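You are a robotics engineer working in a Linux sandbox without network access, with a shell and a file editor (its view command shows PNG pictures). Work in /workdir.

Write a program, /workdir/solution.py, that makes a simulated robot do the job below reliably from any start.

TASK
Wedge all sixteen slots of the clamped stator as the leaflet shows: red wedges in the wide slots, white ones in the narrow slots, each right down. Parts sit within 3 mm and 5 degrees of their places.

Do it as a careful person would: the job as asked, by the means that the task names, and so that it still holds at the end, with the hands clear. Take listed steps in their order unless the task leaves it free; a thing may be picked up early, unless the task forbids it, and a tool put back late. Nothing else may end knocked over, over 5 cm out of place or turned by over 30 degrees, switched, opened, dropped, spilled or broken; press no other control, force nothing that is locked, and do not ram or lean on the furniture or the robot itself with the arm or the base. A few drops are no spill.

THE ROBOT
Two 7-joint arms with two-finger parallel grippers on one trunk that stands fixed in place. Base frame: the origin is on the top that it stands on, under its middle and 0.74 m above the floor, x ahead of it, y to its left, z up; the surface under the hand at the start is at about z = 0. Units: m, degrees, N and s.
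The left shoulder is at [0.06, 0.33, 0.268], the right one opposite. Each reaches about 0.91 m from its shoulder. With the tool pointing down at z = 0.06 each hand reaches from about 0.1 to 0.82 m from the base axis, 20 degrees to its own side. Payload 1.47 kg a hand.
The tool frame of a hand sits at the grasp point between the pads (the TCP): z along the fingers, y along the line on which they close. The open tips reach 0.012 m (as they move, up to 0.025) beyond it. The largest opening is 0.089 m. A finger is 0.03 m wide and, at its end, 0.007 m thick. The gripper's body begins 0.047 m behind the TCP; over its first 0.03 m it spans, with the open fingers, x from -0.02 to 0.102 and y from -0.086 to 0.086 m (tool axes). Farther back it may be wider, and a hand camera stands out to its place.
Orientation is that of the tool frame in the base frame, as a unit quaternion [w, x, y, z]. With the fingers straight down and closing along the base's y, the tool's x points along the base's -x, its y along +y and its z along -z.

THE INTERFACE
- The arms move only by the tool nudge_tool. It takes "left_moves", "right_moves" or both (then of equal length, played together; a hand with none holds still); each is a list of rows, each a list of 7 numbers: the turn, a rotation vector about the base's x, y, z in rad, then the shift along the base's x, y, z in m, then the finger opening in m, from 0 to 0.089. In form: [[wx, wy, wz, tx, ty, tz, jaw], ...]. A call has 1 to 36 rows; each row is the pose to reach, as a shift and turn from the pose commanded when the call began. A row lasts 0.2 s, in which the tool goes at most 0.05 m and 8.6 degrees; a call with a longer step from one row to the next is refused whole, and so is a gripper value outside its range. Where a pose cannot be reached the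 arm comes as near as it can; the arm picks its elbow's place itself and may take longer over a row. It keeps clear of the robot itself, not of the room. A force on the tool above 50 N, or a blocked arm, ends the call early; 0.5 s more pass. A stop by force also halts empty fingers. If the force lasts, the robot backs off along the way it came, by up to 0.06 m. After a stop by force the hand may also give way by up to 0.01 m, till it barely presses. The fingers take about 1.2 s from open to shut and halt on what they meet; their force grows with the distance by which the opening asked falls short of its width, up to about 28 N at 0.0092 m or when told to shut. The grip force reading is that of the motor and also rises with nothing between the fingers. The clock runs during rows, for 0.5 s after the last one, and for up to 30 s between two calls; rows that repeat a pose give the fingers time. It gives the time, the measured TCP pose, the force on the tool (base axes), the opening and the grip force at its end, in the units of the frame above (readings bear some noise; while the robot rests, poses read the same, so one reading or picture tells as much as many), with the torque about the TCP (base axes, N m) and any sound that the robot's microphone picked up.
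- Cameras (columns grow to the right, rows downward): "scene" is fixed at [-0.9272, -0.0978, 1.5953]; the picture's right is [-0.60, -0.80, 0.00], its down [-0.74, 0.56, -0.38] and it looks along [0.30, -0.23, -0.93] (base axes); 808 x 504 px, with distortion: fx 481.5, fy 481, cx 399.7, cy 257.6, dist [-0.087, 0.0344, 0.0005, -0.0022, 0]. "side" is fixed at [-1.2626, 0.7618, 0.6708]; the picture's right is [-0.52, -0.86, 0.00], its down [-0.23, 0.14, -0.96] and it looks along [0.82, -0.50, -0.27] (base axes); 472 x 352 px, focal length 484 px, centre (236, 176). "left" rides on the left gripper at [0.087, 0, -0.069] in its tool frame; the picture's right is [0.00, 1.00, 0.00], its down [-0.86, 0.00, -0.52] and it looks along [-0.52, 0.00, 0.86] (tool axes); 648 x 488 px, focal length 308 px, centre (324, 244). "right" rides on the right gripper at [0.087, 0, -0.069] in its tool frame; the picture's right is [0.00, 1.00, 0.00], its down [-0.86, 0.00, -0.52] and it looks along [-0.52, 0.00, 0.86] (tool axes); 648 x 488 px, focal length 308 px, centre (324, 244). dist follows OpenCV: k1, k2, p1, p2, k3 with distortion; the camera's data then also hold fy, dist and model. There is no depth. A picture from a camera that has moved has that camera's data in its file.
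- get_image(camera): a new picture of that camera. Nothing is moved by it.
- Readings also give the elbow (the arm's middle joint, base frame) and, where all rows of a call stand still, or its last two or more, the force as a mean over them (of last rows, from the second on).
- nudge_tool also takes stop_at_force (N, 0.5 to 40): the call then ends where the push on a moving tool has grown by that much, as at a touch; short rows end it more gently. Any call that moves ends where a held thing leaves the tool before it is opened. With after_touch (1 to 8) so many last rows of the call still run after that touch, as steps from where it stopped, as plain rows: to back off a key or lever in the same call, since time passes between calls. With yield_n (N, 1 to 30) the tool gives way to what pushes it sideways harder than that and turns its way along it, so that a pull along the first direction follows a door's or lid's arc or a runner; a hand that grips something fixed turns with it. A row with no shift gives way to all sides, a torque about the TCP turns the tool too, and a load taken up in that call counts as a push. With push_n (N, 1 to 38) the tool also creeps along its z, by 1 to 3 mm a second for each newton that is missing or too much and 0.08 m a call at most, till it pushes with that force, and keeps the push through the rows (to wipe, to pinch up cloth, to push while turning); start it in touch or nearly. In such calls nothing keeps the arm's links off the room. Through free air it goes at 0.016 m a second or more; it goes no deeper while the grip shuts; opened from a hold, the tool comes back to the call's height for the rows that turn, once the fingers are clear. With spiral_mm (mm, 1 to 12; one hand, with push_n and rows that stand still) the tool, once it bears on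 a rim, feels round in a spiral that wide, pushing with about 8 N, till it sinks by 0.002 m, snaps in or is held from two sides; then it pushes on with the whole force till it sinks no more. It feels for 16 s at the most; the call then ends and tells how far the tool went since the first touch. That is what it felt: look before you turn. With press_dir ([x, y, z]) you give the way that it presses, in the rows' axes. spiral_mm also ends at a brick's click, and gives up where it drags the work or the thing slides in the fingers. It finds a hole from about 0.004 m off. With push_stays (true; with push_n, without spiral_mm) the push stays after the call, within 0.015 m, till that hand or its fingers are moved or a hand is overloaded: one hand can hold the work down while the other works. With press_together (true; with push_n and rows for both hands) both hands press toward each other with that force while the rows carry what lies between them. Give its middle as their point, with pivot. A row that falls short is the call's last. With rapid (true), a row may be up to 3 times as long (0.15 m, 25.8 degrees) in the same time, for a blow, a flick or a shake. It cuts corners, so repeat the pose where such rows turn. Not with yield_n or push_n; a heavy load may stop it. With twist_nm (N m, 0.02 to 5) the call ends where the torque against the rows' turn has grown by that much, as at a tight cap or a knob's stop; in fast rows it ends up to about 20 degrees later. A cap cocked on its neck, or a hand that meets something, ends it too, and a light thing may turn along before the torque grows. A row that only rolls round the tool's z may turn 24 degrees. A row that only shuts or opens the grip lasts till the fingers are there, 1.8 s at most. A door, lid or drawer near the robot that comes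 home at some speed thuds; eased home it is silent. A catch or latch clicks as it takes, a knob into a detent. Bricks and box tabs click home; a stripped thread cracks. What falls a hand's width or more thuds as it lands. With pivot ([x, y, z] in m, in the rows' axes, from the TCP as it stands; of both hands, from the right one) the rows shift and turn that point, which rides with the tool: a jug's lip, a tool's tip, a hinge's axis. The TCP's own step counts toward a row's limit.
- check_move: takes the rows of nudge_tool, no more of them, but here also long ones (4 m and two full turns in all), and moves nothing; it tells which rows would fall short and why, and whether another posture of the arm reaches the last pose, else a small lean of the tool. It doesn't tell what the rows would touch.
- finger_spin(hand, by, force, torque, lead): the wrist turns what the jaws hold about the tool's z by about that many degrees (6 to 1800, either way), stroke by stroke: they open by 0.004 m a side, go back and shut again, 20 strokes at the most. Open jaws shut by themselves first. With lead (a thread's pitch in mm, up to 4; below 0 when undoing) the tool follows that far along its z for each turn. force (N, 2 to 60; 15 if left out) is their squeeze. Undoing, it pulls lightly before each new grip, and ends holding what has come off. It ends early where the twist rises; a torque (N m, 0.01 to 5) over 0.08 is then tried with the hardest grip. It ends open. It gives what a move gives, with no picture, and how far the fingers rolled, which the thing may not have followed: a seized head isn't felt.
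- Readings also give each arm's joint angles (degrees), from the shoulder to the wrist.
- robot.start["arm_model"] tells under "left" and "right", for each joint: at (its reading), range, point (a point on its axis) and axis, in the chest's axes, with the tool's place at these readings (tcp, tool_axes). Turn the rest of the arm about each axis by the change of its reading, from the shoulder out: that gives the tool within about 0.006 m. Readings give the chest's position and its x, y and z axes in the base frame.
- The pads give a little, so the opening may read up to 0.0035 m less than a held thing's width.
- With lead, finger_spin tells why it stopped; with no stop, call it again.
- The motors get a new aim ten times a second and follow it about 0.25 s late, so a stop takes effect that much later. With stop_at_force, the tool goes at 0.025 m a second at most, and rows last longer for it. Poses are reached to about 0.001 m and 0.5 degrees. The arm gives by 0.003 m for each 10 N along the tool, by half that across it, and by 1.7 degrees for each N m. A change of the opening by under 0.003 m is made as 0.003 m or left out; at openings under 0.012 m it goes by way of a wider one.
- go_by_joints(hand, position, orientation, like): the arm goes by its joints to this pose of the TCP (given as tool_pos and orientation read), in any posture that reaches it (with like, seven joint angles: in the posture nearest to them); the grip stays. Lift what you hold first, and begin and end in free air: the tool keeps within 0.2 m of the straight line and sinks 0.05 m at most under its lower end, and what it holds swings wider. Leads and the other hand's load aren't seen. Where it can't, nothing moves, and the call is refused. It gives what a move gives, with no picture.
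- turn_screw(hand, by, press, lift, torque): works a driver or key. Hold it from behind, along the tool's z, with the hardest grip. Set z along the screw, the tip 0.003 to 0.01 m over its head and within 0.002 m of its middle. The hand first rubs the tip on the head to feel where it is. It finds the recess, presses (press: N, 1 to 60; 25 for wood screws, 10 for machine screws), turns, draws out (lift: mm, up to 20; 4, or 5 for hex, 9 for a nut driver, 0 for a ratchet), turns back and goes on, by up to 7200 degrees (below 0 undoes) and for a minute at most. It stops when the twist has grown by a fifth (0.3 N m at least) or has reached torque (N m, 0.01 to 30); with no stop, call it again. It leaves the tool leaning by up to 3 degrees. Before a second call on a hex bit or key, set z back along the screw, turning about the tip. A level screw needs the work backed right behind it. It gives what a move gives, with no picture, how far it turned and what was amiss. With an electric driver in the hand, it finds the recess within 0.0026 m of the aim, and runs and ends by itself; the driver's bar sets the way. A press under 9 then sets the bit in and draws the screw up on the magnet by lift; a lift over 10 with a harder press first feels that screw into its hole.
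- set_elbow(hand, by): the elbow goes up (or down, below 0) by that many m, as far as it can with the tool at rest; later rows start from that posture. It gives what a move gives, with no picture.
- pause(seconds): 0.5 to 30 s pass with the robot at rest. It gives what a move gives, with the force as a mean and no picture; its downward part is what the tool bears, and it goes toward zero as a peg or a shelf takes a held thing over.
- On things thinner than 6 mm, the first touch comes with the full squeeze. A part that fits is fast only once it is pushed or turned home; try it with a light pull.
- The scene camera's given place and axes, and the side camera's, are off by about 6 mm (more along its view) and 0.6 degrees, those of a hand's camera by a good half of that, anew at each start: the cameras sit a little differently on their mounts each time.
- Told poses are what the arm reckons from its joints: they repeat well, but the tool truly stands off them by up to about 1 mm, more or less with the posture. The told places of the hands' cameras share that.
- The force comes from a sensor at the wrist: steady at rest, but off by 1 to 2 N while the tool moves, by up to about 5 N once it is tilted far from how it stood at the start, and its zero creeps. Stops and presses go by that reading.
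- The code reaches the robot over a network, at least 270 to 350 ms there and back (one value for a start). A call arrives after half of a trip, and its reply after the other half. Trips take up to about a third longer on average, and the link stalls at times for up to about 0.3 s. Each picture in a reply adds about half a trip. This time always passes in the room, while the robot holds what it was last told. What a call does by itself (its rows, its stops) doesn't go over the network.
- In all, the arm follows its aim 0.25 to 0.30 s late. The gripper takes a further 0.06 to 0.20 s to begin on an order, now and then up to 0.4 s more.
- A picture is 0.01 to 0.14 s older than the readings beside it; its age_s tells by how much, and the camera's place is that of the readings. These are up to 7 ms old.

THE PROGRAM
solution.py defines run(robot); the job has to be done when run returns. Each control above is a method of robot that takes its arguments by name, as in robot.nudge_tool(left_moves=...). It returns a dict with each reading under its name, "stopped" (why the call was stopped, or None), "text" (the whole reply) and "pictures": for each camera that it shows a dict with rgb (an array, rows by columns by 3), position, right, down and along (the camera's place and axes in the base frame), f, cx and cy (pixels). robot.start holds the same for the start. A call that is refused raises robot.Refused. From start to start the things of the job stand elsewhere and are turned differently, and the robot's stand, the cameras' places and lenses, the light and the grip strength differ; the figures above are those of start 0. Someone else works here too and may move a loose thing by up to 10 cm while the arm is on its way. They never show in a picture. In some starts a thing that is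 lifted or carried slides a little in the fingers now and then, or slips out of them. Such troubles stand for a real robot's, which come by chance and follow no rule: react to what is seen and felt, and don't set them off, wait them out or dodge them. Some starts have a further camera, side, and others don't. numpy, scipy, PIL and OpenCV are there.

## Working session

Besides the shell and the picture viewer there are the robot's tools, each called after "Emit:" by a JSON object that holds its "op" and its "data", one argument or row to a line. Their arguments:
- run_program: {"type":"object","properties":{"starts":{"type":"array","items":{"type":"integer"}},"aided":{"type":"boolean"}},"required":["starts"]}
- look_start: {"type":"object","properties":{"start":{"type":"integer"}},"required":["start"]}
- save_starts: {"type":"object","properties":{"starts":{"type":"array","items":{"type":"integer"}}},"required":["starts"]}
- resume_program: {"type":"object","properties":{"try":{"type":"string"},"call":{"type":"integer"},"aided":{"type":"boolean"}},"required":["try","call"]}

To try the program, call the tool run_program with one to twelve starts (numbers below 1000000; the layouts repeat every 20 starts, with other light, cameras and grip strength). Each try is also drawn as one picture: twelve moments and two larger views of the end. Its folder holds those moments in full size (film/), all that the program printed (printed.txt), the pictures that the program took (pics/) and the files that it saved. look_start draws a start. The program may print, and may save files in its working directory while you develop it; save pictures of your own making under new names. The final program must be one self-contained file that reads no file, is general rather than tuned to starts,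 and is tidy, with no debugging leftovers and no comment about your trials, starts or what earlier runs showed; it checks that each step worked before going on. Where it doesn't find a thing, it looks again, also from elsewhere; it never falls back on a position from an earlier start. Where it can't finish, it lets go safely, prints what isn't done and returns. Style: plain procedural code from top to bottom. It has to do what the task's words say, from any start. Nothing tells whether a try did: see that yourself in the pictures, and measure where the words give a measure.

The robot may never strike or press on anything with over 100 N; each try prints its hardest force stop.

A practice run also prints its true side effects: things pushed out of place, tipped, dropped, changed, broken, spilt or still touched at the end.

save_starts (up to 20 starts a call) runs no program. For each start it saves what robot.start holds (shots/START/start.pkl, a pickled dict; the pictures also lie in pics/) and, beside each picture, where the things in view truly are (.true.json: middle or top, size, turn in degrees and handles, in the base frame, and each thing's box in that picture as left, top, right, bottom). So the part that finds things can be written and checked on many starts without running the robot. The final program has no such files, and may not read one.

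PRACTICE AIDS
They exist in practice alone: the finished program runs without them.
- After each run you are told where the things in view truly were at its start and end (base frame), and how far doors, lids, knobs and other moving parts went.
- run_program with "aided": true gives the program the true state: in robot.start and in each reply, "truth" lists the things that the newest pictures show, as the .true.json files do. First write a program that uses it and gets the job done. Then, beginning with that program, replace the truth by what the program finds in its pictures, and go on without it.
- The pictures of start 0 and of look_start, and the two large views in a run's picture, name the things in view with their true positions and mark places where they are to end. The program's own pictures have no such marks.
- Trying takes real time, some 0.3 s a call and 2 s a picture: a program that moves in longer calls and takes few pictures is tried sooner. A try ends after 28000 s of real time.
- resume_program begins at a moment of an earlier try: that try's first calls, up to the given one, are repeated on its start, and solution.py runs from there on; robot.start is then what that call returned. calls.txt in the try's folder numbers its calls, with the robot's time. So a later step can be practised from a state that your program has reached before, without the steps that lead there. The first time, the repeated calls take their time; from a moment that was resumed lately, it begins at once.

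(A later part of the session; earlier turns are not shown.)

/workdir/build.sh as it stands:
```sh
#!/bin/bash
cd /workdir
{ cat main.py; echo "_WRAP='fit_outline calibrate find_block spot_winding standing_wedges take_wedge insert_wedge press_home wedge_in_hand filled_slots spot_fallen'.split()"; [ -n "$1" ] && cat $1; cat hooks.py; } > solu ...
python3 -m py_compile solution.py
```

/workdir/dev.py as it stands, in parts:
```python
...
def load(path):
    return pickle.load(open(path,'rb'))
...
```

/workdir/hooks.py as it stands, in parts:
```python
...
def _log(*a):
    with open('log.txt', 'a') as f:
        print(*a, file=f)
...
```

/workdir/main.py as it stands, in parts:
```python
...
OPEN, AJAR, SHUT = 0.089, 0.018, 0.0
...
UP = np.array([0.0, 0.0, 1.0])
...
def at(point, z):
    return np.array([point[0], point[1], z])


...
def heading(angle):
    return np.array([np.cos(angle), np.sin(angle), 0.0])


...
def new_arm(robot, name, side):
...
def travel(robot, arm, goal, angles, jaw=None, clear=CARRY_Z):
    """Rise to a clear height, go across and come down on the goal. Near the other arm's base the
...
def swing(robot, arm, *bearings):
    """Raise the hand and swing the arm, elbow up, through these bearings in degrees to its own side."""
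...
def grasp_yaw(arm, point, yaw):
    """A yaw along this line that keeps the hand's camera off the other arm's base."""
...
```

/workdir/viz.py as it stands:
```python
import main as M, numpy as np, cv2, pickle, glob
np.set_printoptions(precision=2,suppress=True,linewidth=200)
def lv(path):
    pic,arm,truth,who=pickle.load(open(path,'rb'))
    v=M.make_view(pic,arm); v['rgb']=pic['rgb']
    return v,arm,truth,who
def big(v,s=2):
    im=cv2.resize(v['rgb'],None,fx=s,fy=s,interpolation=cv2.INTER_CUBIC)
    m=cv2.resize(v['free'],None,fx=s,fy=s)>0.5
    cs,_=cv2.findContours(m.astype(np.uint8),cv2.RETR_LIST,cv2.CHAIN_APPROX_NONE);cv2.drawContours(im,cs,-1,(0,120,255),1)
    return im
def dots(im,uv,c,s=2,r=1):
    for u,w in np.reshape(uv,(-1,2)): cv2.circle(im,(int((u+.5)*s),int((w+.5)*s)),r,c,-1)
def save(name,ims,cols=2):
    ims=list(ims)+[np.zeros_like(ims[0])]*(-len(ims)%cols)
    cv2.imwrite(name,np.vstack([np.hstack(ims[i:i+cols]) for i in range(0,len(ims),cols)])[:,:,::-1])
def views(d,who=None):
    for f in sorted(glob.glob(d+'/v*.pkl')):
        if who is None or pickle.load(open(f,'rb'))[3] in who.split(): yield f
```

Emit:
{"op": "run_program", "data": {
  "starts": [24,10,17,18,19,21],
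  "aided": true
}}

```text
start 24: the program crashed; ended at 348 s after 139 calls; force stops 0; side effects: none; picture: runs/015_start24/film.png
truly, at the start (base frame, m): wide wedge middle [0.169, 0.303, 0.026], turned -117.0 degrees; wide wedge middle [0.151, 0.269, 0.026], turned -117.0 degrees; narrow wedge middle [0.141, -0.1, 0.026], turned -117.0 degrees; narrow wedge middle [0.123, -0.134, 0.026], turned -117.0 degrees; wide wedge middle [0.201, 0.287, 0.026], turned -117.0 degrees; wide wedge middle [0.183, 0.253, 0.026], turned -117.0 degrees; narrow wedge middle [0.173, -0.117, 0.026], turned -117.0 degrees; narrow wedge middle [0.156, -0.151, 0.026], turned -117.0 degrees; wide wedge middle [0.233, 0.27, 0.026], turned -117.0 degrees; wide wedge middle [0.215, 0.236, 0.026], turned -117.0 degrees; narrow wedge middle [0.205, -0.133, 0.026], turned -117.0 degrees; narrow wedge middle [0.188, -0.167, 0.026], turned -117.0 degrees; wide wedge middle [0.265, 0.254, 0.026], turned -117.0 degrees; wide wedge middle [0.247, 0.22, 0.026], turned -117.0 degrees; narrow wedge middle [0.237, -0.149, 0.026], turned -117.0 degrees; narrow wedge middle [0.22, -0.183, 0.026], turned -117.0 degrees
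truly, at the end (base frame, m): wide wedge middle [0.167, 0.109, 0.02], turned 178.0 degrees; wide wedge middle [0.19, 0.261, 0.026], turned -125.0 degrees; narrow wedge middle [0.141, -0.1, 0.026], turned -117.0 degrees; narrow wedge middle [0.123, -0.134, 0.026], turned -117.0 degrees; wide wedge middle [0.219, 0.315, 0.002], turned -124.0 degrees; wide wedge middle [0.261, 0.212, 0.02], turned -83.0 degrees; narrow wedge middle [0.173, -0.117, 0.026], turned -117.0 degrees; narrow wedge middle [0.156, -0.151, 0.026], turned -117.0 degrees; wide wedge middle [0.232, 0.023, 0.052], turned 11.0 degrees; wide wedge middle [0.188, 0.068, 0.052], turned -101.0 degrees; narrow wedge middle [0.205, -0.133, 0.026], turned -117.0 degrees; narrow wedge middle [0.188, -0.167, 0.026], turned -117.0 degrees; wide wedge middle [0.232, 0.097, 0.052], turned -12.0 degrees; wide wedge middle [0.218, 0.023, 0.052], turned -11.0 degrees; narrow wedge middle [0.237, -0.149, 0.026], turned -117.0 degrees; narrow wedge middle [0.22, -0.183, 0.026], turned -117.0 degrees
Traceback (most recent call last):
  File "solution.py", line 775, in run
    (_TEST if '_TEST' in globals() else _run0)(r)
    ~~~~~~~~~~~~~~~~~~~~~~~~~~~~~~~~~~~~~~~~~~^^^
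  File "solution.py", line 696, in _TEST
    take_wedge(robot, arm, colour)
    ~~~~~~~~~~^^^^^^^^^^^^^^^^^^^^
  File "solution.py", line 763, in w
    r = f(*a, **k)
  File "solution.py", line 562, in take_wedge
    travel(robot, arm, peek, (yaw, 0, 0), AJAR)
    ~~~~~~^^^^^^^^^^^^^^^^^^^^^^^^^^^^^^^^^^^^^
  File "solution.py", line 162, in travel
    raise Trouble(f"the {arm['name']} arm was stopped on its way ({stopped})")
<run_path>.Trouble: the right arm was stopped on its way (out of reach)

start 10: the program crashed; ended at 383 s after 155 calls; force stops 0; side effects: none; picture: runs/015_start10/film.png
truly, at the start (base frame, m): narrow wedge middle [0.231, -0.288, 0.026], turned -75.0 degrees; narrow wedge middle [0.241, -0.325, 0.026], turned -75.0 degrees; narrow wedge middle [0.266, -0.279, 0.026], turned -75.0 degrees; narrow wedge middle [0.276, -0.316, 0.026], turned -75.0 degrees; narrow wedge middle [0.301, -0.27, 0.026], turned -75.0 degrees; narrow wedge middle [0.311, -0.306, 0.026], turned -75.0 degrees; wide wedge middle [0.371, 0.097, 0.026], turned -108.0 degrees; narrow wedge middle [0.335, -0.26, 0.026], turned -75.0 degrees; narrow wedge middle [0.345, -0.297, 0.026], turned -75.0 degrees; stator leaflet middle [0.577, -0.103, 0.133], turned -95.0 degrees; narrow wedge block middle [0.288, -0.293, 0.009], turned -75.0 degrees; wide wedge block middle [0.314, 0.095, 0.009], turned -108.0 degrees; spinner nut middle [0.302, 0.222, 0.012], turned -90.0 degrees; fan impeller middle [0.402, 0.315, 0.011], turned -90.0 degrees
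truly, at the end (base frame, m): wide wedge middle [0.436, 0.008, 0.002], turned 46.0 degrees; wide wedge middle [0.476, 0.034, 0.002], turned 4.0 degrees; narrow wedge middle [0.231, -0.288, 0.026], turned -75.0 degrees; narrow wedge middle [0.241, -0.325, 0.026], turned -75.0 degrees; wide wedge middle [0.318, 0.03, 0.002], turned -31.0 degrees; wide wedge middle [0.319, 0.064, 0.02], turned -107.0 degrees; narrow wedge middle [0.266, -0.279, 0.026], turned -75.0 degrees; narrow wedge middle [0.276, -0.316, 0.026], turned -75.0 degrees; wide wedge middle [0.288, -0.083, 0.052], turned -102.0 degrees; narrow wedge middle [0.301, -0.27, 0.026], turned -75.0 degrees; narrow wedge middle [0.311, -0.306, 0.026], turned -75.0 degrees; wide wedge middle [0.318, -0.053, 0.052], turned 11.0 degrees; narrow wedge middle [0.335, -0.26, 0.026], turned -75.0 degrees; narrow wedge middle [0.345, -0.297, 0.026], turned -75.0 degrees; narrow wedge block middle [0.288, -0.293, 0.009], turned -75.0 degrees; stator leaflet middle [0.577, -0.103, 0.133], turned -95.0 degrees
Traceback (most recent call last):
  File "solution.py", line 775, in run
    (_TEST if '_TEST' in globals() else _run0)(r)
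    ~~~~~~~~~~~~~~~~~~~~~~~~~~~~~~~~~~~~~~~~~~^^^
  File "solution.py", line 696, in _TEST
    take_wedge(robot, arm, colour)
    ~~~~~~~~~~^^^^^^^^^^^^^^^^^^^^
  File "solution.py", line 763, in w
    r = f(*a, **k)
  File "solution.py", line 562, in take_wedge
    travel(robot, arm, peek, (yaw, 0, 0), AJAR)
    ~~~~~~^^^^^^^^^^^^^^^^^^^^^^^^^^^^^^^^^^^^^
  File "solution.py", line 162, in travel
    raise Trouble(f"the {arm['name']} arm was stopped on its way ({stopped})")
<run_path>.Trouble: the left arm was stopped on its way (out of reach)

start 17: the program ran to its end; ended at 647 s after 269 calls; force stops 0; side effects: none; picture: runs/015_start17/film.png
truly, at the start (base frame, m): narrow wedge middle [0.337, -0.1, 0.026], turned -113.0 degrees; narrow wedge middle [0.323, -0.135, 0.026], turned -113.0 degrees; narrow wedge middle [0.371, -0.114, 0.026], turned -113.0 degrees; narrow wedge middle [0.356, -0.149, 0.026], turned -113.0 degrees; wide wedge middle [0.241, 0.234, 0.026], turned -60.0 degrees; wide wedge middle [0.26, 0.201, 0.026], turned -60.0 degrees; narrow wedge middle [0.404, -0.128, 0.026], turned -113.0 degrees; narrow wedge middle [0.389, -0.163, 0.026], turned -113.0 degrees; wide wedge middle [0.272, 0.252, 0.026], turned -60.0 degrees; wide wedge middle [0.291, 0.219, 0.026], turned -60.0 degrees; narrow wedge middle [0.437, -0.142, 0.026], turned -113.0 degrees; narrow wedge middle [0.422, -0.177, 0.026], turned -113.0 degrees; stator leaflet middle [0.585, 0.052, 0.133], turned -88.0 degrees; wide wedge block middle [0.235, 0.208, 0.009], turned -60.0 degrees; spinner nut middle [0.302, 0.372, 0.012], turned -90.0 degrees; narrow wedge block middle [0.38, -0.139, 0.009], turned -113.0 degrees
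truly, at the end (base frame, m): wide wedge middle [0.317, 0.071, 0.028], turned 134.0 degrees; wide wedge middle [0.21, 0.197, 0.02], turned -30.0 degrees; narrow wedge middle [0.398, -0.039, 0.002], turned -75.0 degrees; wide wedge middle [0.217, 0.069, 0.002], turned -66.0 degrees; wide wedge middle [0.332, 0.023, 0.052], turned 13.0 degrees; narrow wedge middle [0.369, 0.005, 0.02], turned 143.0 degrees; wide wedge middle [0.281, 0.179, 0.002], turned -66.0 degrees; wide wedge middle [0.318, 0.097, 0.052], turned 11.0 degrees; narrow wedge middle [0.356, 0.081, 0.052], turned -57.0 degrees; narrow wedge middle [0.385, -0.169, 0.036], turned -112.0 degrees; wide wedge middle [0.318, 0.023, 0.052], turned -11.0 degrees; narrow wedge middle [0.356, 0.039, 0.052], turned -124.0 degrees; stator leaflet middle [0.585, 0.052, 0.133], turned -88.0 degrees; wide wedge block middle [0.233, 0.207, 0.009], turned -60.0 degrees; narrow wedge block middle [0.382, -0.139, 0.009], turned -113.0 degrees; spinner nut middle [0.302, 0.372, 0.012], turned -90.0 degrees

start 18: the program crashed; ended at 366 s after 155 calls; force stops 0; side effects: none; picture: runs/015_start18/film.png
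truly, at the start (base frame, m): wide wedge middle [0.224, 0.117, 0.026], turned -82.0 degrees; wide wedge middle [0.229, 0.079, 0.026], turned -82.0 degrees; narrow wedge middle [0.259, -0.23, 0.026], turned -115.0 degrees; narrow wedge middle [0.243, -0.264, 0.026], turned -115.0 degrees; wide wedge middle [0.26, 0.122, 0.026], turned -82.0 degrees; wide wedge middle [0.265, 0.084, 0.026], turned -82.0 degrees; narrow wedge middle [0.292, -0.245, 0.026], turned -115.0 degrees; narrow wedge middle [0.276, -0.28, 0.026], turned -115.0 degrees; wide wedge middle [0.295, 0.127, 0.026], turned -82.0 degrees; wide wedge middle [0.301, 0.09, 0.026], turned -82.0 degrees; narrow wedge middle [0.324, -0.26, 0.026], turned -115.0 degrees; narrow wedge middle [0.308, -0.295, 0.026], turned -115.0 degrees; wide wedge middle [0.331, 0.132, 0.026], turned -82.0 degrees; wide wedge middle [0.336, 0.095, 0.026], turned -82.0 degrees; narrow wedge middle [0.357, -0.276, 0.026], turned -115.0 degrees; narrow wedge middle [0.341, -0.31, 0.026], turned -115.0 degrees
truly, at the end (base frame, m): wide wedge middle [0.362, -0.097, 0.052], turned -104.0 degrees; wide wedge middle [0.243, -0.018, 0.002], turned -167.0 degrees; narrow wedge middle [0.243, -0.264, 0.026], turned -115.0 degrees; wide wedge middle [0.35, 0.02, 0.002], turned -64.0 degrees; narrow wedge middle [0.292, -0.245, 0.026], turned -115.0 degrees; narrow wedge middle [0.276, -0.28, 0.026], turned -115.0 degrees; wide wedge middle [0.202, 0.197, 0.004], turned -38.0 degrees; wide wedge middle [0.332, -0.053, 0.052], turned -9.0 degrees; narrow wedge middle [0.324, -0.26, 0.026], turned -115.0 degrees; narrow wedge middle [0.308, -0.295, 0.026], turned -115.0 degrees; wide wedge middle [0.318, -0.127, 0.052], turned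 -11.0 degrees; wide wedge middle [0.362, -0.083, 0.052], turned -79.0 degrees; narrow wedge middle [0.357, -0.276, 0.026], turned -115.0 degrees; narrow wedge middle [0.341, -0.31, 0.026], turned -115.0 degrees; narrow wedge block middle [0.3, -0.27, 0.009], turned -115.0 degrees; stator leaflet middle [0.577, -0.129, 0.133], turned -96.0 degrees
Traceback (most recent call last):
  File "solution.py", line 775, in run
    (_TEST if '_TEST' in globals() else _run0)(r)
    ~~~~~~~~~~~~~~~~~~~~~~~~~~~~~~~~~~~~~~~~~~^^^
  File "solution.py", line 696, in _TEST
    take_wedge(robot, arm, colour)
    ~~~~~~~~~~^^^^^^^^^^^^^^^^^^^^
  File "solution.py", line 763, in w
    r = f(*a, **k)
  File "solution.py", line 562, in take_wedge
    travel(robot, arm, peek, (yaw, 0, 0), AJAR)
    ~~~~~~^^^^^^^^^^^^^^^^^^^^^^^^^^^^^^^^^^^^^
  File "solution.py", line 162, in travel
    raise Trouble(f"the {arm['name']} arm was stopped on its way ({stopped})")
<run_path>.Trouble: the left arm was stopped on its way (out of reach)

start 19: the program ran to its end; ended at 637 s after 261 calls; force stops 0; side effects: none; picture: runs/015_start19/film.png
truly, at the start (base frame, m): wide wedge middle [0.223, 0.139, 0.026], turned -91.0 degrees; wide wedge middle [0.222, 0.101, 0.026], turned -91.0 degrees; wide wedge middle [0.259, 0.138, 0.026], turned -91.0 degrees; wide wedge middle [0.258, 0.1, 0.026], turned -91.0 degrees; wide wedge middle [0.295, 0.137, 0.026], turned -91.0 degrees; wide wedge middle [0.294, 0.099, 0.026], turned -91.0 degrees; narrow wedge middle [0.257, -0.204, 0.026], turned -87.0 degrees; narrow wedge middle [0.259, -0.242, 0.026], turned -87.0 degrees; wide wedge middle [0.331, 0.136, 0.026], turned -91.0 degrees; wide wedge middle [0.33, 0.098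, 0.026], turned -91.0 degrees; narrow wedge middle [0.293, -0.202, 0.026], turned -87.0 degrees; narrow wedge middle [0.295, -0.24, 0.026], turned -87.0 degrees; stator leaflet middle [0.512, -0.036, 0.133], turned -77.0 degrees; narrow wedge block middle [0.24, -0.224, 0.009], turned -87.0 degrees; wide wedge block middle [0.276, 0.119, 0.009], turned -91.0 degrees; spinner nut middle [0.252, 0.272, 0.012], turned -90.0 degrees
truly, at the end (base frame, m): wide wedge middle [0.282, -0.003, 0.052], turned -12.0 degrees; wide wedge middle [0.131, -0.036, 0.002], turned 174.0 degrees; narrow wedge middle [0.277, -0.037, 0.028], turned -149.0 degrees; wide wedge middle [0.258, 0.069, 0.002], turned -66.0 degrees; wide wedge middle [0.29, 0.115, 0.02], turned -79.0 degrees; narrow wedge middle [0.248, -0.158, 0.002], turned -45.0 degrees; narrow wedge middle [0.207, -0.159, 0.002], turned 102.0 degrees; wide wedge middle [0.312, -0.032, 0.052], turned -80.0 degrees; narrow wedge middle [0.306, -0.061, 0.052], turned -121.0 degrees; wide wedge middle [0.312, -0.047, 0.052], turned -100.0 degrees; wide wedge middle [0.267, -0.077, 0.052], turned -12.0 degrees; narrow wedge middle [0.296, -0.071, 0.052], turned -147.0 degrees; stator leaflet middle [0.512, -0.036, 0.133], turned -77.0 degrees; wide wedge block middle [0.276, 0.118, 0.009], turned -92.0 degrees; narrow wedge block middle [0.235, -0.224, 0.009], turned -87.0 degrees; spinner nut middle [0.252, 0.272, 0.012], turned -90.0 degrees

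start 21: the program crashed; ended at 639 s after 256 calls; force stops 0; side effects: sw wide0 is still touched; sw narrow1 is still touched; picture: runs/015_start21/film.png
truly, at the start (base frame, m): wide wedge middle [0.257, 0.187, 0.026], turned -109.0 degrees; wide wedge middle [0.245, 0.151, 0.026], turned -109.0 degrees; narrow wedge middle [0.162, -0.215, 0.026], turned -127.0 degrees; wide wedge middle [0.291, 0.176, 0.026], turned -109.0 degrees; wide wedge middle [0.279, 0.14, 0.026], turned -109.0 degrees; narrow wedge middle [0.191, -0.237, 0.026], turned -127.0 degrees; wide wedge middle [0.325, 0.164, 0.026], turned -109.0 degrees; wide wedge middle [0.313, 0.128, 0.026], turned -109.0 degrees; narrow wedge middle [0.243, -0.228, 0.026], turned -127.0 degrees; narrow wedge middle [0.22, -0.258, 0.026], turned -127.0 degrees; wide wedge middle [0.36, 0.153, 0.026], turned -109.0 degrees; wide wedge middle [0.347, 0.117, 0.026], turned -109.0 degrees; narrow wedge middle [0.272, -0.249, 0.026], turned -127.0 degrees; narrow wedge middle [0.249, -0.28, 0.026], turned -127.0 degrees; stator leaflet middle [0.462, -0.157, 0.133], turned -89.0 degrees; wide wedge block middle [0.302, 0.152, 0.009], turned -109.0 degrees
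truly, at the end (base frame, m): wide wedge middle [0.305, -0.005, 0.108], turned -80.0 degrees; wide wedge middle [0.291, -0.03, 0.028], turned -153.0 degrees; narrow wedge middle [0.228, -0.185, 0.002], turned 56.0 degrees; narrow wedge middle [0.31, -0.023, 0.121], turned 124.0 degrees; wide wedge middle [0.355, 0.08, 0.002], turned -39.0 degrees; wide wedge middle [0.307, 0.154, 0.02], turned -97.0 degrees; narrow wedge middle [0.232, -0.155, 0.003], turned -120.0 degrees; wide wedge middle [0.283, -0.003, 0.052], turned -12.0 degrees; wide wedge middle [0.238, -0.047, 0.052], turned -78.0 degrees; narrow wedge middle [0.219, -0.158, 0.002], turned -143.0 degrees; wide wedge middle [0.238, -0.033, 0.052], turned -101.0 degrees; wide wedge middle [0.267, -0.003, 0.052], turned 9.0 degrees; narrow wedge middle [0.254, -0.009, 0.052], turned -147.0 degrees; narrow wedge middle [0.296, -0.071, 0.052], turned -146.0 degrees; stator leaflet middle [0.462, -0.157, 0.133], turned -89.0 degrees; wide wedge block middle [0.301, 0.152, 0.009], turned -109.0 degrees
Traceback (most recent call last):
  File "solution.py", line 775, in run
    (_TEST if '_TEST' in globals() else _run0)(r)
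    ~~~~~~~~~~~~~~~~~~~~~~~~~~~~~~~~~~~~~~~~~~^^^
  File "solution.py", line 706, in _TEST
    travel(robot, arm, at(mouth, .146), angles); move(robot, arm, .02, rest=3)
    ~~~~~~^^^^^^^^^^^^^^^^^^^^^^^^^^^^^^^^^^^^^
  File "solution.py", line 162, in travel
    raise Trouble(f"the {arm['name']} arm was stopped on its way ({stopped})")
<run_path>.Trouble: the left arm was stopped on its way (out of reach)
```

```bash
cd /workdir && for s in 24 10 18 21; do echo == $s; grep -B3 "out of reach,\|short" runs/015_start$s/log.txt | grep -v truth | cut -c1-360 | tail -4; done; python3 - <<'EOF'
from viz import *
for d in sorted(glob.glob('runs/015_*')):
    seen=[]
    for f in views(d,'circle _TEST'):
        pic,arm,truth,who=pickle.load(open(f,'rb'))
        for t in truth:
            if t['name'].endswith('wedge') and (t['tilt']>7 or t['centre'][2]>.06) and not any(np.linalg.norm(np.array(t['centre'])-s)<.004 for s in seen):
                seen.append(np.array(t['centre']))
                print(d[8:],f[-8:-4],t['name'][:4],((np.array(t['centre'])-M.at(arm['stator'],0))*1e3).round(),t['tilt'],t['foot_top_z'],t['size'])
EOF
grep -h DROP runs/015_*/log.txt | head -0
```

```text
== 24
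137 341.7 nudge r travel<circle<_TEST [0.2129, 0.0588, 0.1604] F [-0.3, 1.2, -0.3] w 0.0889 [69, -12, -9, 147, 42, 36, -93]  
138 image right circle<_TEST
139 347.8 nudge r travel<take_wedge [0.1896, 0.2629, 0.1605] F [-0.4, 0.9, -0.3] w 0.018 [76, 29, 1, 87, 0, 62, 23]  right hand out of reach, approached as far as the arm can: row 18 (row 18: the arm would meet the other arm; short by 0.03 m and 0.0 degrees)
== 10
      fit colour [315.1094  93.8095  72.3719   0.    ] 0.95
       standing_wedges -> [1.1169 0.5506 1.5044 1.7946 1.7458 2.0337 1.8168 2.0551]
       find_block -> [ 0.288  -0.2929  1.8319]
155 382.6 nudge l travel<take_wedge [0.3421, -0.2854, 0.3] F [0.3, 0.8, 0.0] w 0.0176 [62, 56, 10, 20, -8, 100, -19]  left hand out of reach, approached as far as the arm can: row 16 (row 16: the arm is stretched; short by 0.006 m and 5.0 degrees)
== 18
      fit colour [277.9812 105.3345  98.3631   0.    ] 0.95
       standing_wedges -> [2.0254 2.201  1.7974 2.091  1.9952 2.6985 1.544  2.8154]
       find_block -> [ 0.3002 -0.2705  1.1371]
155 365.9 nudge l travel<take_wedge [0.3537, -0.2699, 0.2997] F [-0.4, 0.0, 0.2] w 0.0175 [60, 55, 13, 21, -9, 102, -53]  left hand out of reach, approached as far as the arm can: row 12 (row 12: the arm is stretched; short by 0.007 m and 5.0 degrees)
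== 21
_start10 0085 wide [ -6. 156.  20.] 90 [0.018, 0.021] [0.008, 0.003, 0.052]
_start10 0102 wide [ -7. 121.   2.] 90 [0.0, 0.003] [0.008, 0.003, 0.052]
_start10 0119 wide [151. 125.   2.] 90 [0.0, 0.003] [0.008, 0.003, 0.052]
_start10 0136 wide [111.  99.   2.] 90 [0.0, 0.003] [0.008, 0.003, 0.052]
_start17 0085 wide [-114.  137.   20.] 90 [0.018, 0.021] [0.008, 0.003, 0.052]
_start17 0102 wide [-44. 118.   2.] 90 [0.0, 0.003] [0.008, 0.003, 0.052]
_start17 0120 wide [-108.    8.    2.] 90 [0.0, 0.003] [0.008, 0.003, 0.052]
_start17 0139 wide [-8. 10. 28.] 90 [0.026, 0.029] [0.008, 0.003, 0.052]
_start17 0208 narr [  59. -229.   36.] 23 [0.01, 0.061] [0.006, 0.003, 0.052]
_start17 0225 narr [ 72. -99.   2.] 90 [0.0, 0.003] [0.006, 0.003, 0.052]
_start17 0244 narr [ 43. -55.  20.] 90 [0.018, 0.021] [0.006, 0.003, 0.052]
_start18 0085 wide [-123.  287.    4.] 90 [0.0, 0.008] [0.008, 0.003, 0.052]
_start18 0102 wide [-82.  72.   2.] 90 [0.0, 0.003] [0.008, 0.003, 0.052]
_start18 0119 wide [ 25. 110.   2.] 90 [0.0, 0.003] [0.008, 0.003, 0.052]
_start19 0085 wide [ 14. 155.  20.] 90 [0.018, 0.021] [0.008, 0.003, 0.052]
_start19 0102 wide [-145.    4.    2.] 90 [0.0, 0.003] [0.008, 0.003, 0.052]
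_start19 0119 wide [-18. 109.   2.] 90 [0.0, 0.003] [0.008, 0.003, 0.052]
_start19 0199 narr [ -28. -118.    2.] 90 [0.0, 0.003] [0.006, 0.003, 0.052]
_start19 0216 narr [ -68. -119.    2.] 90 [0.0, 0.003] [0.006, 0.003, 0.052]
_start19 0233 narr [ 2.  3. 28.] 90 [0.026, 0.029] [0.006, 0.003, 0.052]
_start21 0085 wide [ 33. 193.  20.] 90 [0.018, 0.021] [0.008, 0.003, 0.052]
_start21 0102 wide [ 80. 119.   2.] 90 [0.0, 0.003] [0.008, 0.003, 0.052]
_start21 0119 wide [16.  9. 28.] 90 [0.026, 0.029] [0.008, 0.003, 0.052]
_start21 0136 wide [ 29.  35. 108.] 0 [0.082, 0.134] [0.008, 0.003, 0.052]
_start21 0203 narr [ -47. -145.    2.] 90 [0.0, 0.003] [0.006, 0.003, 0.052]
_start21 0222 narr [ -56. -118.    2.] 90 [0.0, 0.003] [0.006, 0.003, 0.052]
_start21 0241 narr [ -43. -115.    3.] 87 [0.0, 0.007] [0.006, 0.003, 0.052]
_start24 0096 wide [ -6. 255.   2.] 90 [0.0, 0.003] [0.008, 0.003, 0.052]
_start24 0113 wide [ 36. 152.  20.] 90 [0.018, 0.021] [0.008, 0.003, 0.052]
_start24 0130 wide [-58.  49.  20.] 90 [0.018, 0.021] [0.008, 0.003, 0.052]
```

```bash
cd /workdir && grep -E "swing<park" runs/015_start24/log.txt | cut -c1-140; grep -E "travel<take_wedge" runs/015_start24/log.txt | cut -c1-130; tail -22 runs/015_start21/log.txt | grep -E "^2[0-9][0-9] " | cut -c1-250 | tail -2; grep -E "travel<take_wedge" runs/014_start{31,34}/log.txt | grep "nudge r" | cut -c1-150
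```

```text
23 42.9 nudge l swing<park<_TEST [0.2227, 0.0825, 0.4003] F [-0.3, 0.4, 0.0] w 0.0889 [7, -41, 29, 117, 19, 99, -56]  
24 45.4 go_by l swing<park<_TEST [0.49, 0.3304, 0.3998] F [-0.1, 0.2, 0.1] w 0.0889 [0, -7, 0, 96, 0, 90, -120]  
25 48.0 go_by l swing<park<_TEST [0.1705, 0.7455, 0.4003] F [0.0, -0.1, 0.3] w 0.0889 [-71, -7, -3, 96, 0, 90, -119]  
26 50.5 go_by l swing<park<_TEST [-0.3126, 0.5438, 0.3997] F [-0.2, -0.5, -0.1] w 0.0889 [-144, -7, -5, 97, 0, 90, -119]  
41 89.3 nudge r travel<take_wedge [0.2654, 0.253, 0.0995] F [0.2, 0.1, -0.2] w 0.0185 [55, 37, 19, 87, -14, 56, 16]  
47 102.7 nudge r travel<take_wedge [0.3003, 0.2337, 0.0995] F [0.3, 0.1, -0.3] w 0.018 [51, 36, 19, 89, -13, 56, 12]  
56 128.6 nudge r travel<take_wedge [0.2792, 0.2028, 0.0998] F [-0.3, 0.1, 0.1] w 0.018 [49, 30, 21, 100, -13, 52, 21]  
65 155.1 nudge r travel<take_wedge [0.271, 0.2537, 0.1006] F [-0.4, 0.2, 0.2] w 0.018 [54, 38, 20, 86, -14, 57, 23]  
70 167.1 nudge r travel<take_wedge [0.2699, 0.2532, 0.0996] F [-0.4, 0.2, 0.1] w 0.018 [54, 38, 19, 87, -14, 57, 24]  
79 195.0 nudge r travel<take_wedge [0.2482, 0.2224, 0.0995] F [-0.4, 0.4, 0.2] w 0.018 [50, 32, 24, 97, -15, 53, 26]  
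88 217.8 nudge r travel<take_wedge [0.2411, 0.2739, 0.0999] F [-0.5, 0.4, -0.4] w 0.018 [55, 41, 24, 83, -18, 59, 28]  
105 263.5 nudge r travel<take_wedge [0.219, 0.2419, 0.0996] F [-0.7, 0.9, -0.1] w 0.0176 [52, 34, 26, 95, -17, 54, 30]  
122 306.7 nudge r travel<take_wedge [0.2111, 0.2939, 0.0999] F [-1.0, 0.5, 0.0] w 0.0176 [65, 42, 15, 79, -12, 60, 28]  
139 347.8 nudge r travel<take_wedge [0.1896, 0.2629, 0.1605] F [-0.4, 0.9, -0.3] w 0.018 [76, 29, 1, 87, 0, 62, 23]  right hand ou
255 632.7 nudge l take_wedge<_TEST [0.163, -0.2162, 0.0919] F [-0.2, 0.0, -0.5] w 0.0027 [51, 29, 31, 105, -19, 50, 145]  
256 638.6 nudge l travel<_TEST [0.3091, -0.0228, 0.1565] F [1.0, -0.5, 16.4] w 0.0027 [22, -2, 32, 132, 1, 49, -2]  
runs/014_start31/log.txt:41 92.4 nudge r travel<take_wedge [0.2528, 0.2388, 0.0999] F [0.2, 0.2, -0.4] w 0.0179 [56, 34, 18, 93, -12, 54, -29]  
runs/014_start31/log.txt:47 105.7 nudge r travel<take_wedge [0.2735, 0.2214, 0.0997] F [0.0, 0.2, -0.4] w 0.0179 [54, 32, 17, 95, -11, 53, -32]  
runs/014_start31/log.txt:57 132.8 nudge r travel<take_wedge [0.2656, 0.2593, 0.0997] F [0.0, 0.1, -0.4] w 0.0179 [56, 38, 18, 85, -13, 57, -22]  
runs/014_start31/log.txt:67 162.2 nudge r travel<take_wedge [0.2377, 0.2152, 0.0997] F [0.2, 0.1, -0.2] w 0.0179 [53, 29, 21, 100, -13, 52, -20]  
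runs/014_start31/log.txt:77 192.9 nudge r travel<take_wedge [0.2309, 0.2521, 0.0995] F [0.0, -0.1, -0.2] w 0.0179 [57, 35, 20, 91, -14, 56, -18]  
runs/014_start31/log.txt:87 220.9 nudge r travel<take_wedge [0.2021, 0.2078, 0.0996] F [-0.1, 0.0, -0.3] w 0.0179 [53, 26, 24, 105, -14, 50, -15]  
runs/014_start31/log.txt:97 250.1 nudge r travel<take_wedge [0.2174, 0.1414, 0.1599] F [0.0, -0.2, -0.4] w 0.0179 [50, 10, 22, 117, -4, 53, 132]  
runs/014_start31/log.txt:98 253.3 nudge r travel<take_wedge [0.1669, 0.2012, 0.0996] F [-0.1, 0.0, -0.3] w 0.0179 [59, 23, 20, 109, -10, 48, 165]  
runs/014_start31/log.txt:109 290.0 nudge r travel<take_wedge [0.2773, 0.1442, 0.1595] F [-0.5, -0.2, -0.5] w 0.0179 [47, 14, 18, 111, -5, 55, 61]  
runs/014_start31/log.txt:110 295.0 nudge r travel<take_wedge [0.1949, 0.2455, 0.0998] F [-0.4, 0.3, -0.4] w 0.0179 [69, 31, 9, 96, -5, 53, 160]  
runs/014_start31/log.txt:121 331.7 nudge r travel<take_wedge [0.2708, 0.1145, 0.1601] F [0.3, -0.5, -0.5] w 0.0179 [39, 9, 25, 118, -4, 53, 38]  
runs/014_start31/log.txt:122 337.4 nudge r travel<take_wedge [0.1592, 0.2389, 0.0995] F [0.1, 0.0, -0.8] w 0.0179 [65, 29, 17, 100, -10, 51, 166]  
runs/014_start34/log.txt:41 93.5 nudge r travel<take_wedge [0.2596, 0.2039, 0.1004] F [0.0, 0.2, 0.1] w 0.0179 [48, 29, 24, 101, -14, 51, 1]  
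runs/014_start34/log.txt:47 107.0 nudge r travel<take_wedge [0.286, 0.1991, 0.0996] F [-0.4, 0.7, -0.3] w 0.0179 [46, 30, 23, 100, -14, 52, 0]  
runs/014_start34/log.txt:57 133.9 nudge r travel<take_wedge [0.2908, 0.2364, 0.0997] F [0.1, 0.6, 0.2] w 0.0179 [47, 37, 25, 89, -18, 57, -3]  
runs/014_start34/log.txt:67 164.7 nudge r travel<take_wedge [0.2512, 0.2034, 0.0997] F [-0.1, 0.2, 0.1] w 0.0179 [43, 30, 30, 102, -19, 52, 0]  
runs/014_start34/log.txt:77 196.5 nudge r travel<take_wedge [0.2558, 0.2415, 0.0996] F [-0.1, 0.6, 0.1] w 0.0179 [49, 36, 27, 91, -19, 56, 0]  
runs/014_start34/log.txt:87 224.6 nudge r travel<take_wedge [0.2149, 0.2087, 0.0997] F [-0.2, 0.5, 0.0] w 0.0179 [46, 29, 31, 104, -19, 51, 4]  
runs/014_start34/log.txt:97 252.5 nudge r travel<take_wedge [0.22, 0.2464, 0.0999] F [0.1, 0.3, 0.2] w 0.0179 [49, 36, 31, 93, -21, 56, 5]  
runs/014_start34/log.txt:107 283.4 nudge r travel<take_wedge [0.1793, 0.2141, 0.0995] F [-0.2, 0.7, 0.1] w 0.0179 [45, 30, 36, 105, -22, 52, 9]  
runs/014_start34/log.txt:117 315.4 nudge r travel<take_wedge [0.1841, 0.2517, 0.1001] F [-0.2, 0.8, -0.1] w 0.0179 [51, 36, 32, 94, -22, 55, 9]  
```

```bash
cd /workdir && cat > x3.py <<'EOF'
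def _TEST(robot):
    import re
    right, left = new_arm(robot, 'right', -1), new_arm(robot, 'left', 1)
    for arm in (left, right):
        swing(robot, arm, 0)
    A, B = (right, left) if robot.start['left_tool_pos'][1] > .1 else (left, right)
    s = B['side']
    swing(robot, B, 75)
    for bearing in (105, 120, 135, 150, 165):
        swing(robot, B, bearing)
        travel(robot, A, np.array([.25, .08 * s, .16]), (np.radians(-90 * s), 0, 0), AJAR)
        _log('PARK', A['name'], bearing)
        for d in (-10, -25, -40, -55, -70):
            res = []
            for yw in (-125, -107, -90, -72, -55):
                lo, hi, why = .105, .185, ''
                for _ in range(4):
                    r = (lo + hi) / 2
                    p = B['shoulder'] + r * heading(np.radians(d * s))
                    yaw = grasp_yaw(A, p, np.radians(yw * s))
                    out = B['shoulder'] + .23 * heading(np.radians(d * s))
                    w = lambda u: Rotation.from_rotvec(u * (yaw - A['angles'][0]) * UP).as_rotvec()
                    rows = [[*w(.5), *(at(out, .16) - A['aim']), AJAR], [*w(1), *(at(out, .16) - A['aim']), AJAR]]
                    rows += [[*w(1), *(at(p, z) - A['aim']), AJAR] for z in (.16, .14, .12, .10, .08, .062)]
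                    t = robot.r.check_move(**{A['name'] + '_moves': np.array(rows).tolist()})['text']
                    m = re.search(r'rows? (\d+)[^:]*: ([^;]*)', t)
                    if m: lo, why = r, m.group(1) + m.group(2)[-4:].strip()[0]
                    else: hi = r
                res.append(f"{hi*1000:.0f}{'f' if abs(yaw)>2.7 else ' '}{why:2s}")
            _log('  ', d, *res)
EOF
./build.sh x3.py && echo ok
```

```text
ok
```

Emit:
{"op": "run_program", "data": {
  "starts": [4,0],
  "aided": true
}}

```text
start 4: the program ran to its end; ended at 193 s after 521 calls; force stops 0; side effects: none; picture: runs/016_start4/film.png
truly, at the start (base frame, m): wide wedge middle [0.169, 0.303, 0.026], turned -117.0 degrees; wide wedge middle [0.151, 0.269, 0.026], turned -117.0 degrees; wide wedge middle [0.201, 0.287, 0.026], turned -117.0 degrees; wide wedge middle [0.183, 0.253, 0.026], turned -117.0 degrees; wide wedge middle [0.233, 0.27, 0.026], turned -117.0 degrees; wide wedge middle [0.215, 0.236, 0.026], turned -117.0 degrees; wide wedge middle [0.265, 0.254, 0.026], turned -117.0 degrees; wide wedge middle [0.247, 0.22, 0.026], turned -117.0 degrees; stator leaflet middle [0.444, 0.109, 0.133], turned -103.0 degrees; narrow wedge block middle [0.18, -0.142, 0.009], turned -117.0 degrees; wide wedge block middle [0.208, 0.262, 0.009], turned -117.0 degrees; spinner nut middle [0.202, 0.372, 0.012], turned -90.0 degrees; fan impeller middle [0.302, 0.465, 0.011], turned -90.0 degrees; drive collar middle [0.198, 0.43, 0.005], turned -90.0 degrees; small thumb nut middle [0.145, 0.387, 0.007], turned -90.0 degrees; motor rotor middle [0.175, 0.505, 0.065], turned -90.0 degrees
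truly, at the end (base frame, m): wide wedge middle [0.169, 0.303, 0.026], turned -117.0 degrees; wide wedge middle [0.151, 0.269, 0.026], turned -117.0 degrees; narrow wedge middle [0.141, -0.1, 0.026], turned -117.0 degrees; narrow wedge middle [0.124, -0.134, 0.026], turned -117.0 degrees; wide wedge middle [0.201, 0.287, 0.026], turned -117.0 degrees; wide wedge middle [0.183, 0.253, 0.026], turned -117.0 degrees; wide wedge middle [0.233, 0.27, 0.026], turned -117.0 degrees; wide wedge middle [0.215, 0.236, 0.026], turned -117.0 degrees; wide wedge middle [0.265, 0.254, 0.026], turned -117.0 degrees; wide wedge middle [0.247, 0.22, 0.026], turned -117.0 degrees; narrow wedge middle [0.237, -0.149, 0.026], turned -117.0 degrees; narrow wedge middle [0.22, -0.183, 0.026], turned -117.0 degrees; stator leaflet middle [0.444, 0.109, 0.133], turned -103.0 degrees; wide wedge block middle [0.208, 0.262, 0.009], turned -117.0 degrees; narrow wedge block middle [0.18, -0.142, 0.009], turned -117.0 degrees; spinner nut middle [0.202, 0.372, 0.012], turned -90.0 degrees

start 0: the program ran to its end; ended at 223 s after 520 calls; force stops 0; side effects: none; picture: runs/016_start0/film.png
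truly, at the start (base frame, m): wide wedge middle [0.19, 0.153, 0.026], turned -94.0 degrees; wide wedge middle [0.187, 0.115, 0.026], turned -94.0 degrees; narrow wedge middle [0.207, -0.216, 0.026], turned -112.0 degrees; narrow wedge middle [0.193, -0.251, 0.026], turned -112.0 degrees; wide wedge middle [0.225, 0.15, 0.026], turned -94.0 degrees; wide wedge middle [0.223, 0.112, 0.026], turned -94.0 degrees; narrow wedge middle [0.241, -0.229, 0.026], turned -112.0 degrees; narrow wedge middle [0.227, -0.264, 0.026], turned -112.0 degrees; wide wedge middle [0.261, 0.148, 0.026], turned -94.0 degrees; wide wedge middle [0.259, 0.11, 0.026], turned -94.0 degrees; narrow wedge middle [0.274, -0.242, 0.026], turned -112.0 degrees; narrow wedge middle [0.26, -0.278, 0.026], turned -112.0 degrees; wide wedge middle [0.297, 0.145, 0.026], turned -94.0 degrees; wide wedge middle [0.295, 0.107, 0.026], turned -94.0 degrees; narrow wedge middle [0.308, -0.255, 0.026], turned -112.0 degrees; narrow wedge middle [0.294, -0.291, 0.026], turned -112.0 degrees
truly, at the end (base frame, m): wide wedge middle [0.19, 0.153, 0.026], turned -94.0 degrees; wide wedge middle [0.187, 0.115, 0.026], turned -94.0 degrees; narrow wedge middle [0.207, -0.216, 0.026], turned -112.0 degrees; narrow wedge middle [0.193, -0.251, 0.026], turned -112.0 degrees; wide wedge middle [0.225, 0.15, 0.026], turned -94.0 degrees; wide wedge middle [0.223, 0.112, 0.026], turned -94.0 degrees; narrow wedge middle [0.241, -0.229, 0.026], turned -112.0 degrees; narrow wedge middle [0.227, -0.264, 0.026], turned -112.0 degrees; wide wedge middle [0.261, 0.148, 0.026], turned -94.0 degrees; wide wedge middle [0.259, 0.11, 0.026], turned -94.0 degrees; narrow wedge middle [0.274, -0.242, 0.026], turned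 -112.0 degrees; narrow wedge middle [0.26, -0.278, 0.026], turned -112.0 degrees; wide wedge middle [0.297, 0.145, 0.026], turned -94.0 degrees; wide wedge middle [0.295, 0.107, 0.026], turned -94.0 degrees; narrow wedge middle [0.308, -0.255, 0.026], turned -112.0 degrees; narrow wedge middle [0.294, -0.291, 0.026], turned -112.0 degrees
```

```bash
cd /workdir && paste <(grep -E "^(PARK|   -)" runs/016_start4/log.txt) <(grep -E "^(PARK|   -)" runs/016_start0/log.txt) | expand -t 48
```

```text
PARK right 105                                  PARK left 105
   -10 185 3a 185 3a 185 4a 175 3a 185 3a          -10 185 3a 185 3a 185 3a 175 3a 185 3a
   -25 170 3a 165 3a 165 3a 185 3a 165f3a          -25 170 3a 170 4a 165 3a 185 3a 170f4a
   -40 155 3a 155 3a 180 3a 155f3a 155f3a          -40 155 3a 155 3a 185 3a 155f3a 160f4a
   -55 140 3a 140 3a 140f4a 140f3a 140f3a          -55 140 3a 140 3a 140f3a 140f3a 140f3a
   -70 120 4a 120 4a 130f6a 125f3a 130f6a          -70 120 3a 120 3a 130f5a 125f3a 130f5a
PARK right 120                                  PARK left 120
   -10 170 3a 170 3a 165 3a 170 3a 185 3a          -10 170 3a 170 3a 170 4a 170 3a 185 3a
   -25 160 3a 155 3a 155 3a 185 3a 155f3a          -25 160 3a 160 4a 155 3a 185 3a 160f3a
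   -40 140 4a 140 4a 140f3a 140f4a 140f4a          -40 140 3a 140 3a 140f3a 140f3a 140f3a
   -55 130 4a 120 4a 125f6a 130f5a 125f3a          -55 130 4a 120 3a 125f6a 130f5a 125f3a
   -70 120 3a 120 5a 130f3a 130f3a 130f3a          -70 120 3a 120 5a 130f3a 130f3a 130f3a
PARK right 135                                  PARK left 135
   -10 160 3a 160 3a 160 4a 160 3a 160f4a          -10 160 3a 160 3a 160 4a 160 3a 160f3a
   -25 140 3a 140 4a 140 3a 140f3a 140f3a          -25 140 3a 140 3a 140 3a 140f3a 140f3a
   -40 130 3a 125 3a 120f3a 125f5a 130f5a          -40 130 3a 125 3a 120f3a 125f5a 130f5a
   -55 130 4a 120 3a 125f6a 130f4a 130f4a          -55 125 3a 120 3a 125f5a 130f3a 130f3a
   -70 125 3a 120 3a 135f4a 135f4a 135f4a          -70 125 3a 120 3a 135f3a 135f3a 135f3a
PARK right 150                                  PARK left 150
   -10 145 3a 140 3a 140 3a 145 3a 140f3a          -10 145 3a 140 3a 140 3a 150 3a 145f4a
   -25 135 5b 130 3a 125f3a 120f3a 130f7b          -25 135 5b 135 5b 125f3a 120f3a 130f7b
   -40 130 3a 125 3a 120f3a 125f5a 130f3a          -40 130 3a 125 3a 120f3a 125f5a 130f3a
   -55 130 5a 125 3a 125f3a 135f4a 135f4a          -55 130 5a 125 3a 125f3a 135f3a 135f4a
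   -70 125 3a 130 4a 135f3a 135f3a 135f3a          -70 125 3a 130 3a 135f3a 135f3a 140f4a
PARK right 165                                  PARK left 165
   -10 130 5b 135 4a 135 5b 125f4a 120f3a          -10 130 5b 135 4a 135 5b 125f3a 125f3a
   -25 135 5b 130 3a 125f3a 120f3a 130f7b          -25 135 5b 135 5b 125f3a 120f3a 130f7b
   -40 130 3a 130 5a 125f3a 125f3a 135f3a          -40 130 3a 130 5a 125f3a 125f3a 135f3a
   -55 130 3a 125 3a 130f4a 135f3a 135f3a          -55 135 6a 125 3a 130f3a 140f3a 135f3a
   -70 125 3a 130 3a 140f4a 135f3a 140f4a          -70 125 3a 130 3a 140f3a 135f3a 140f3a
```

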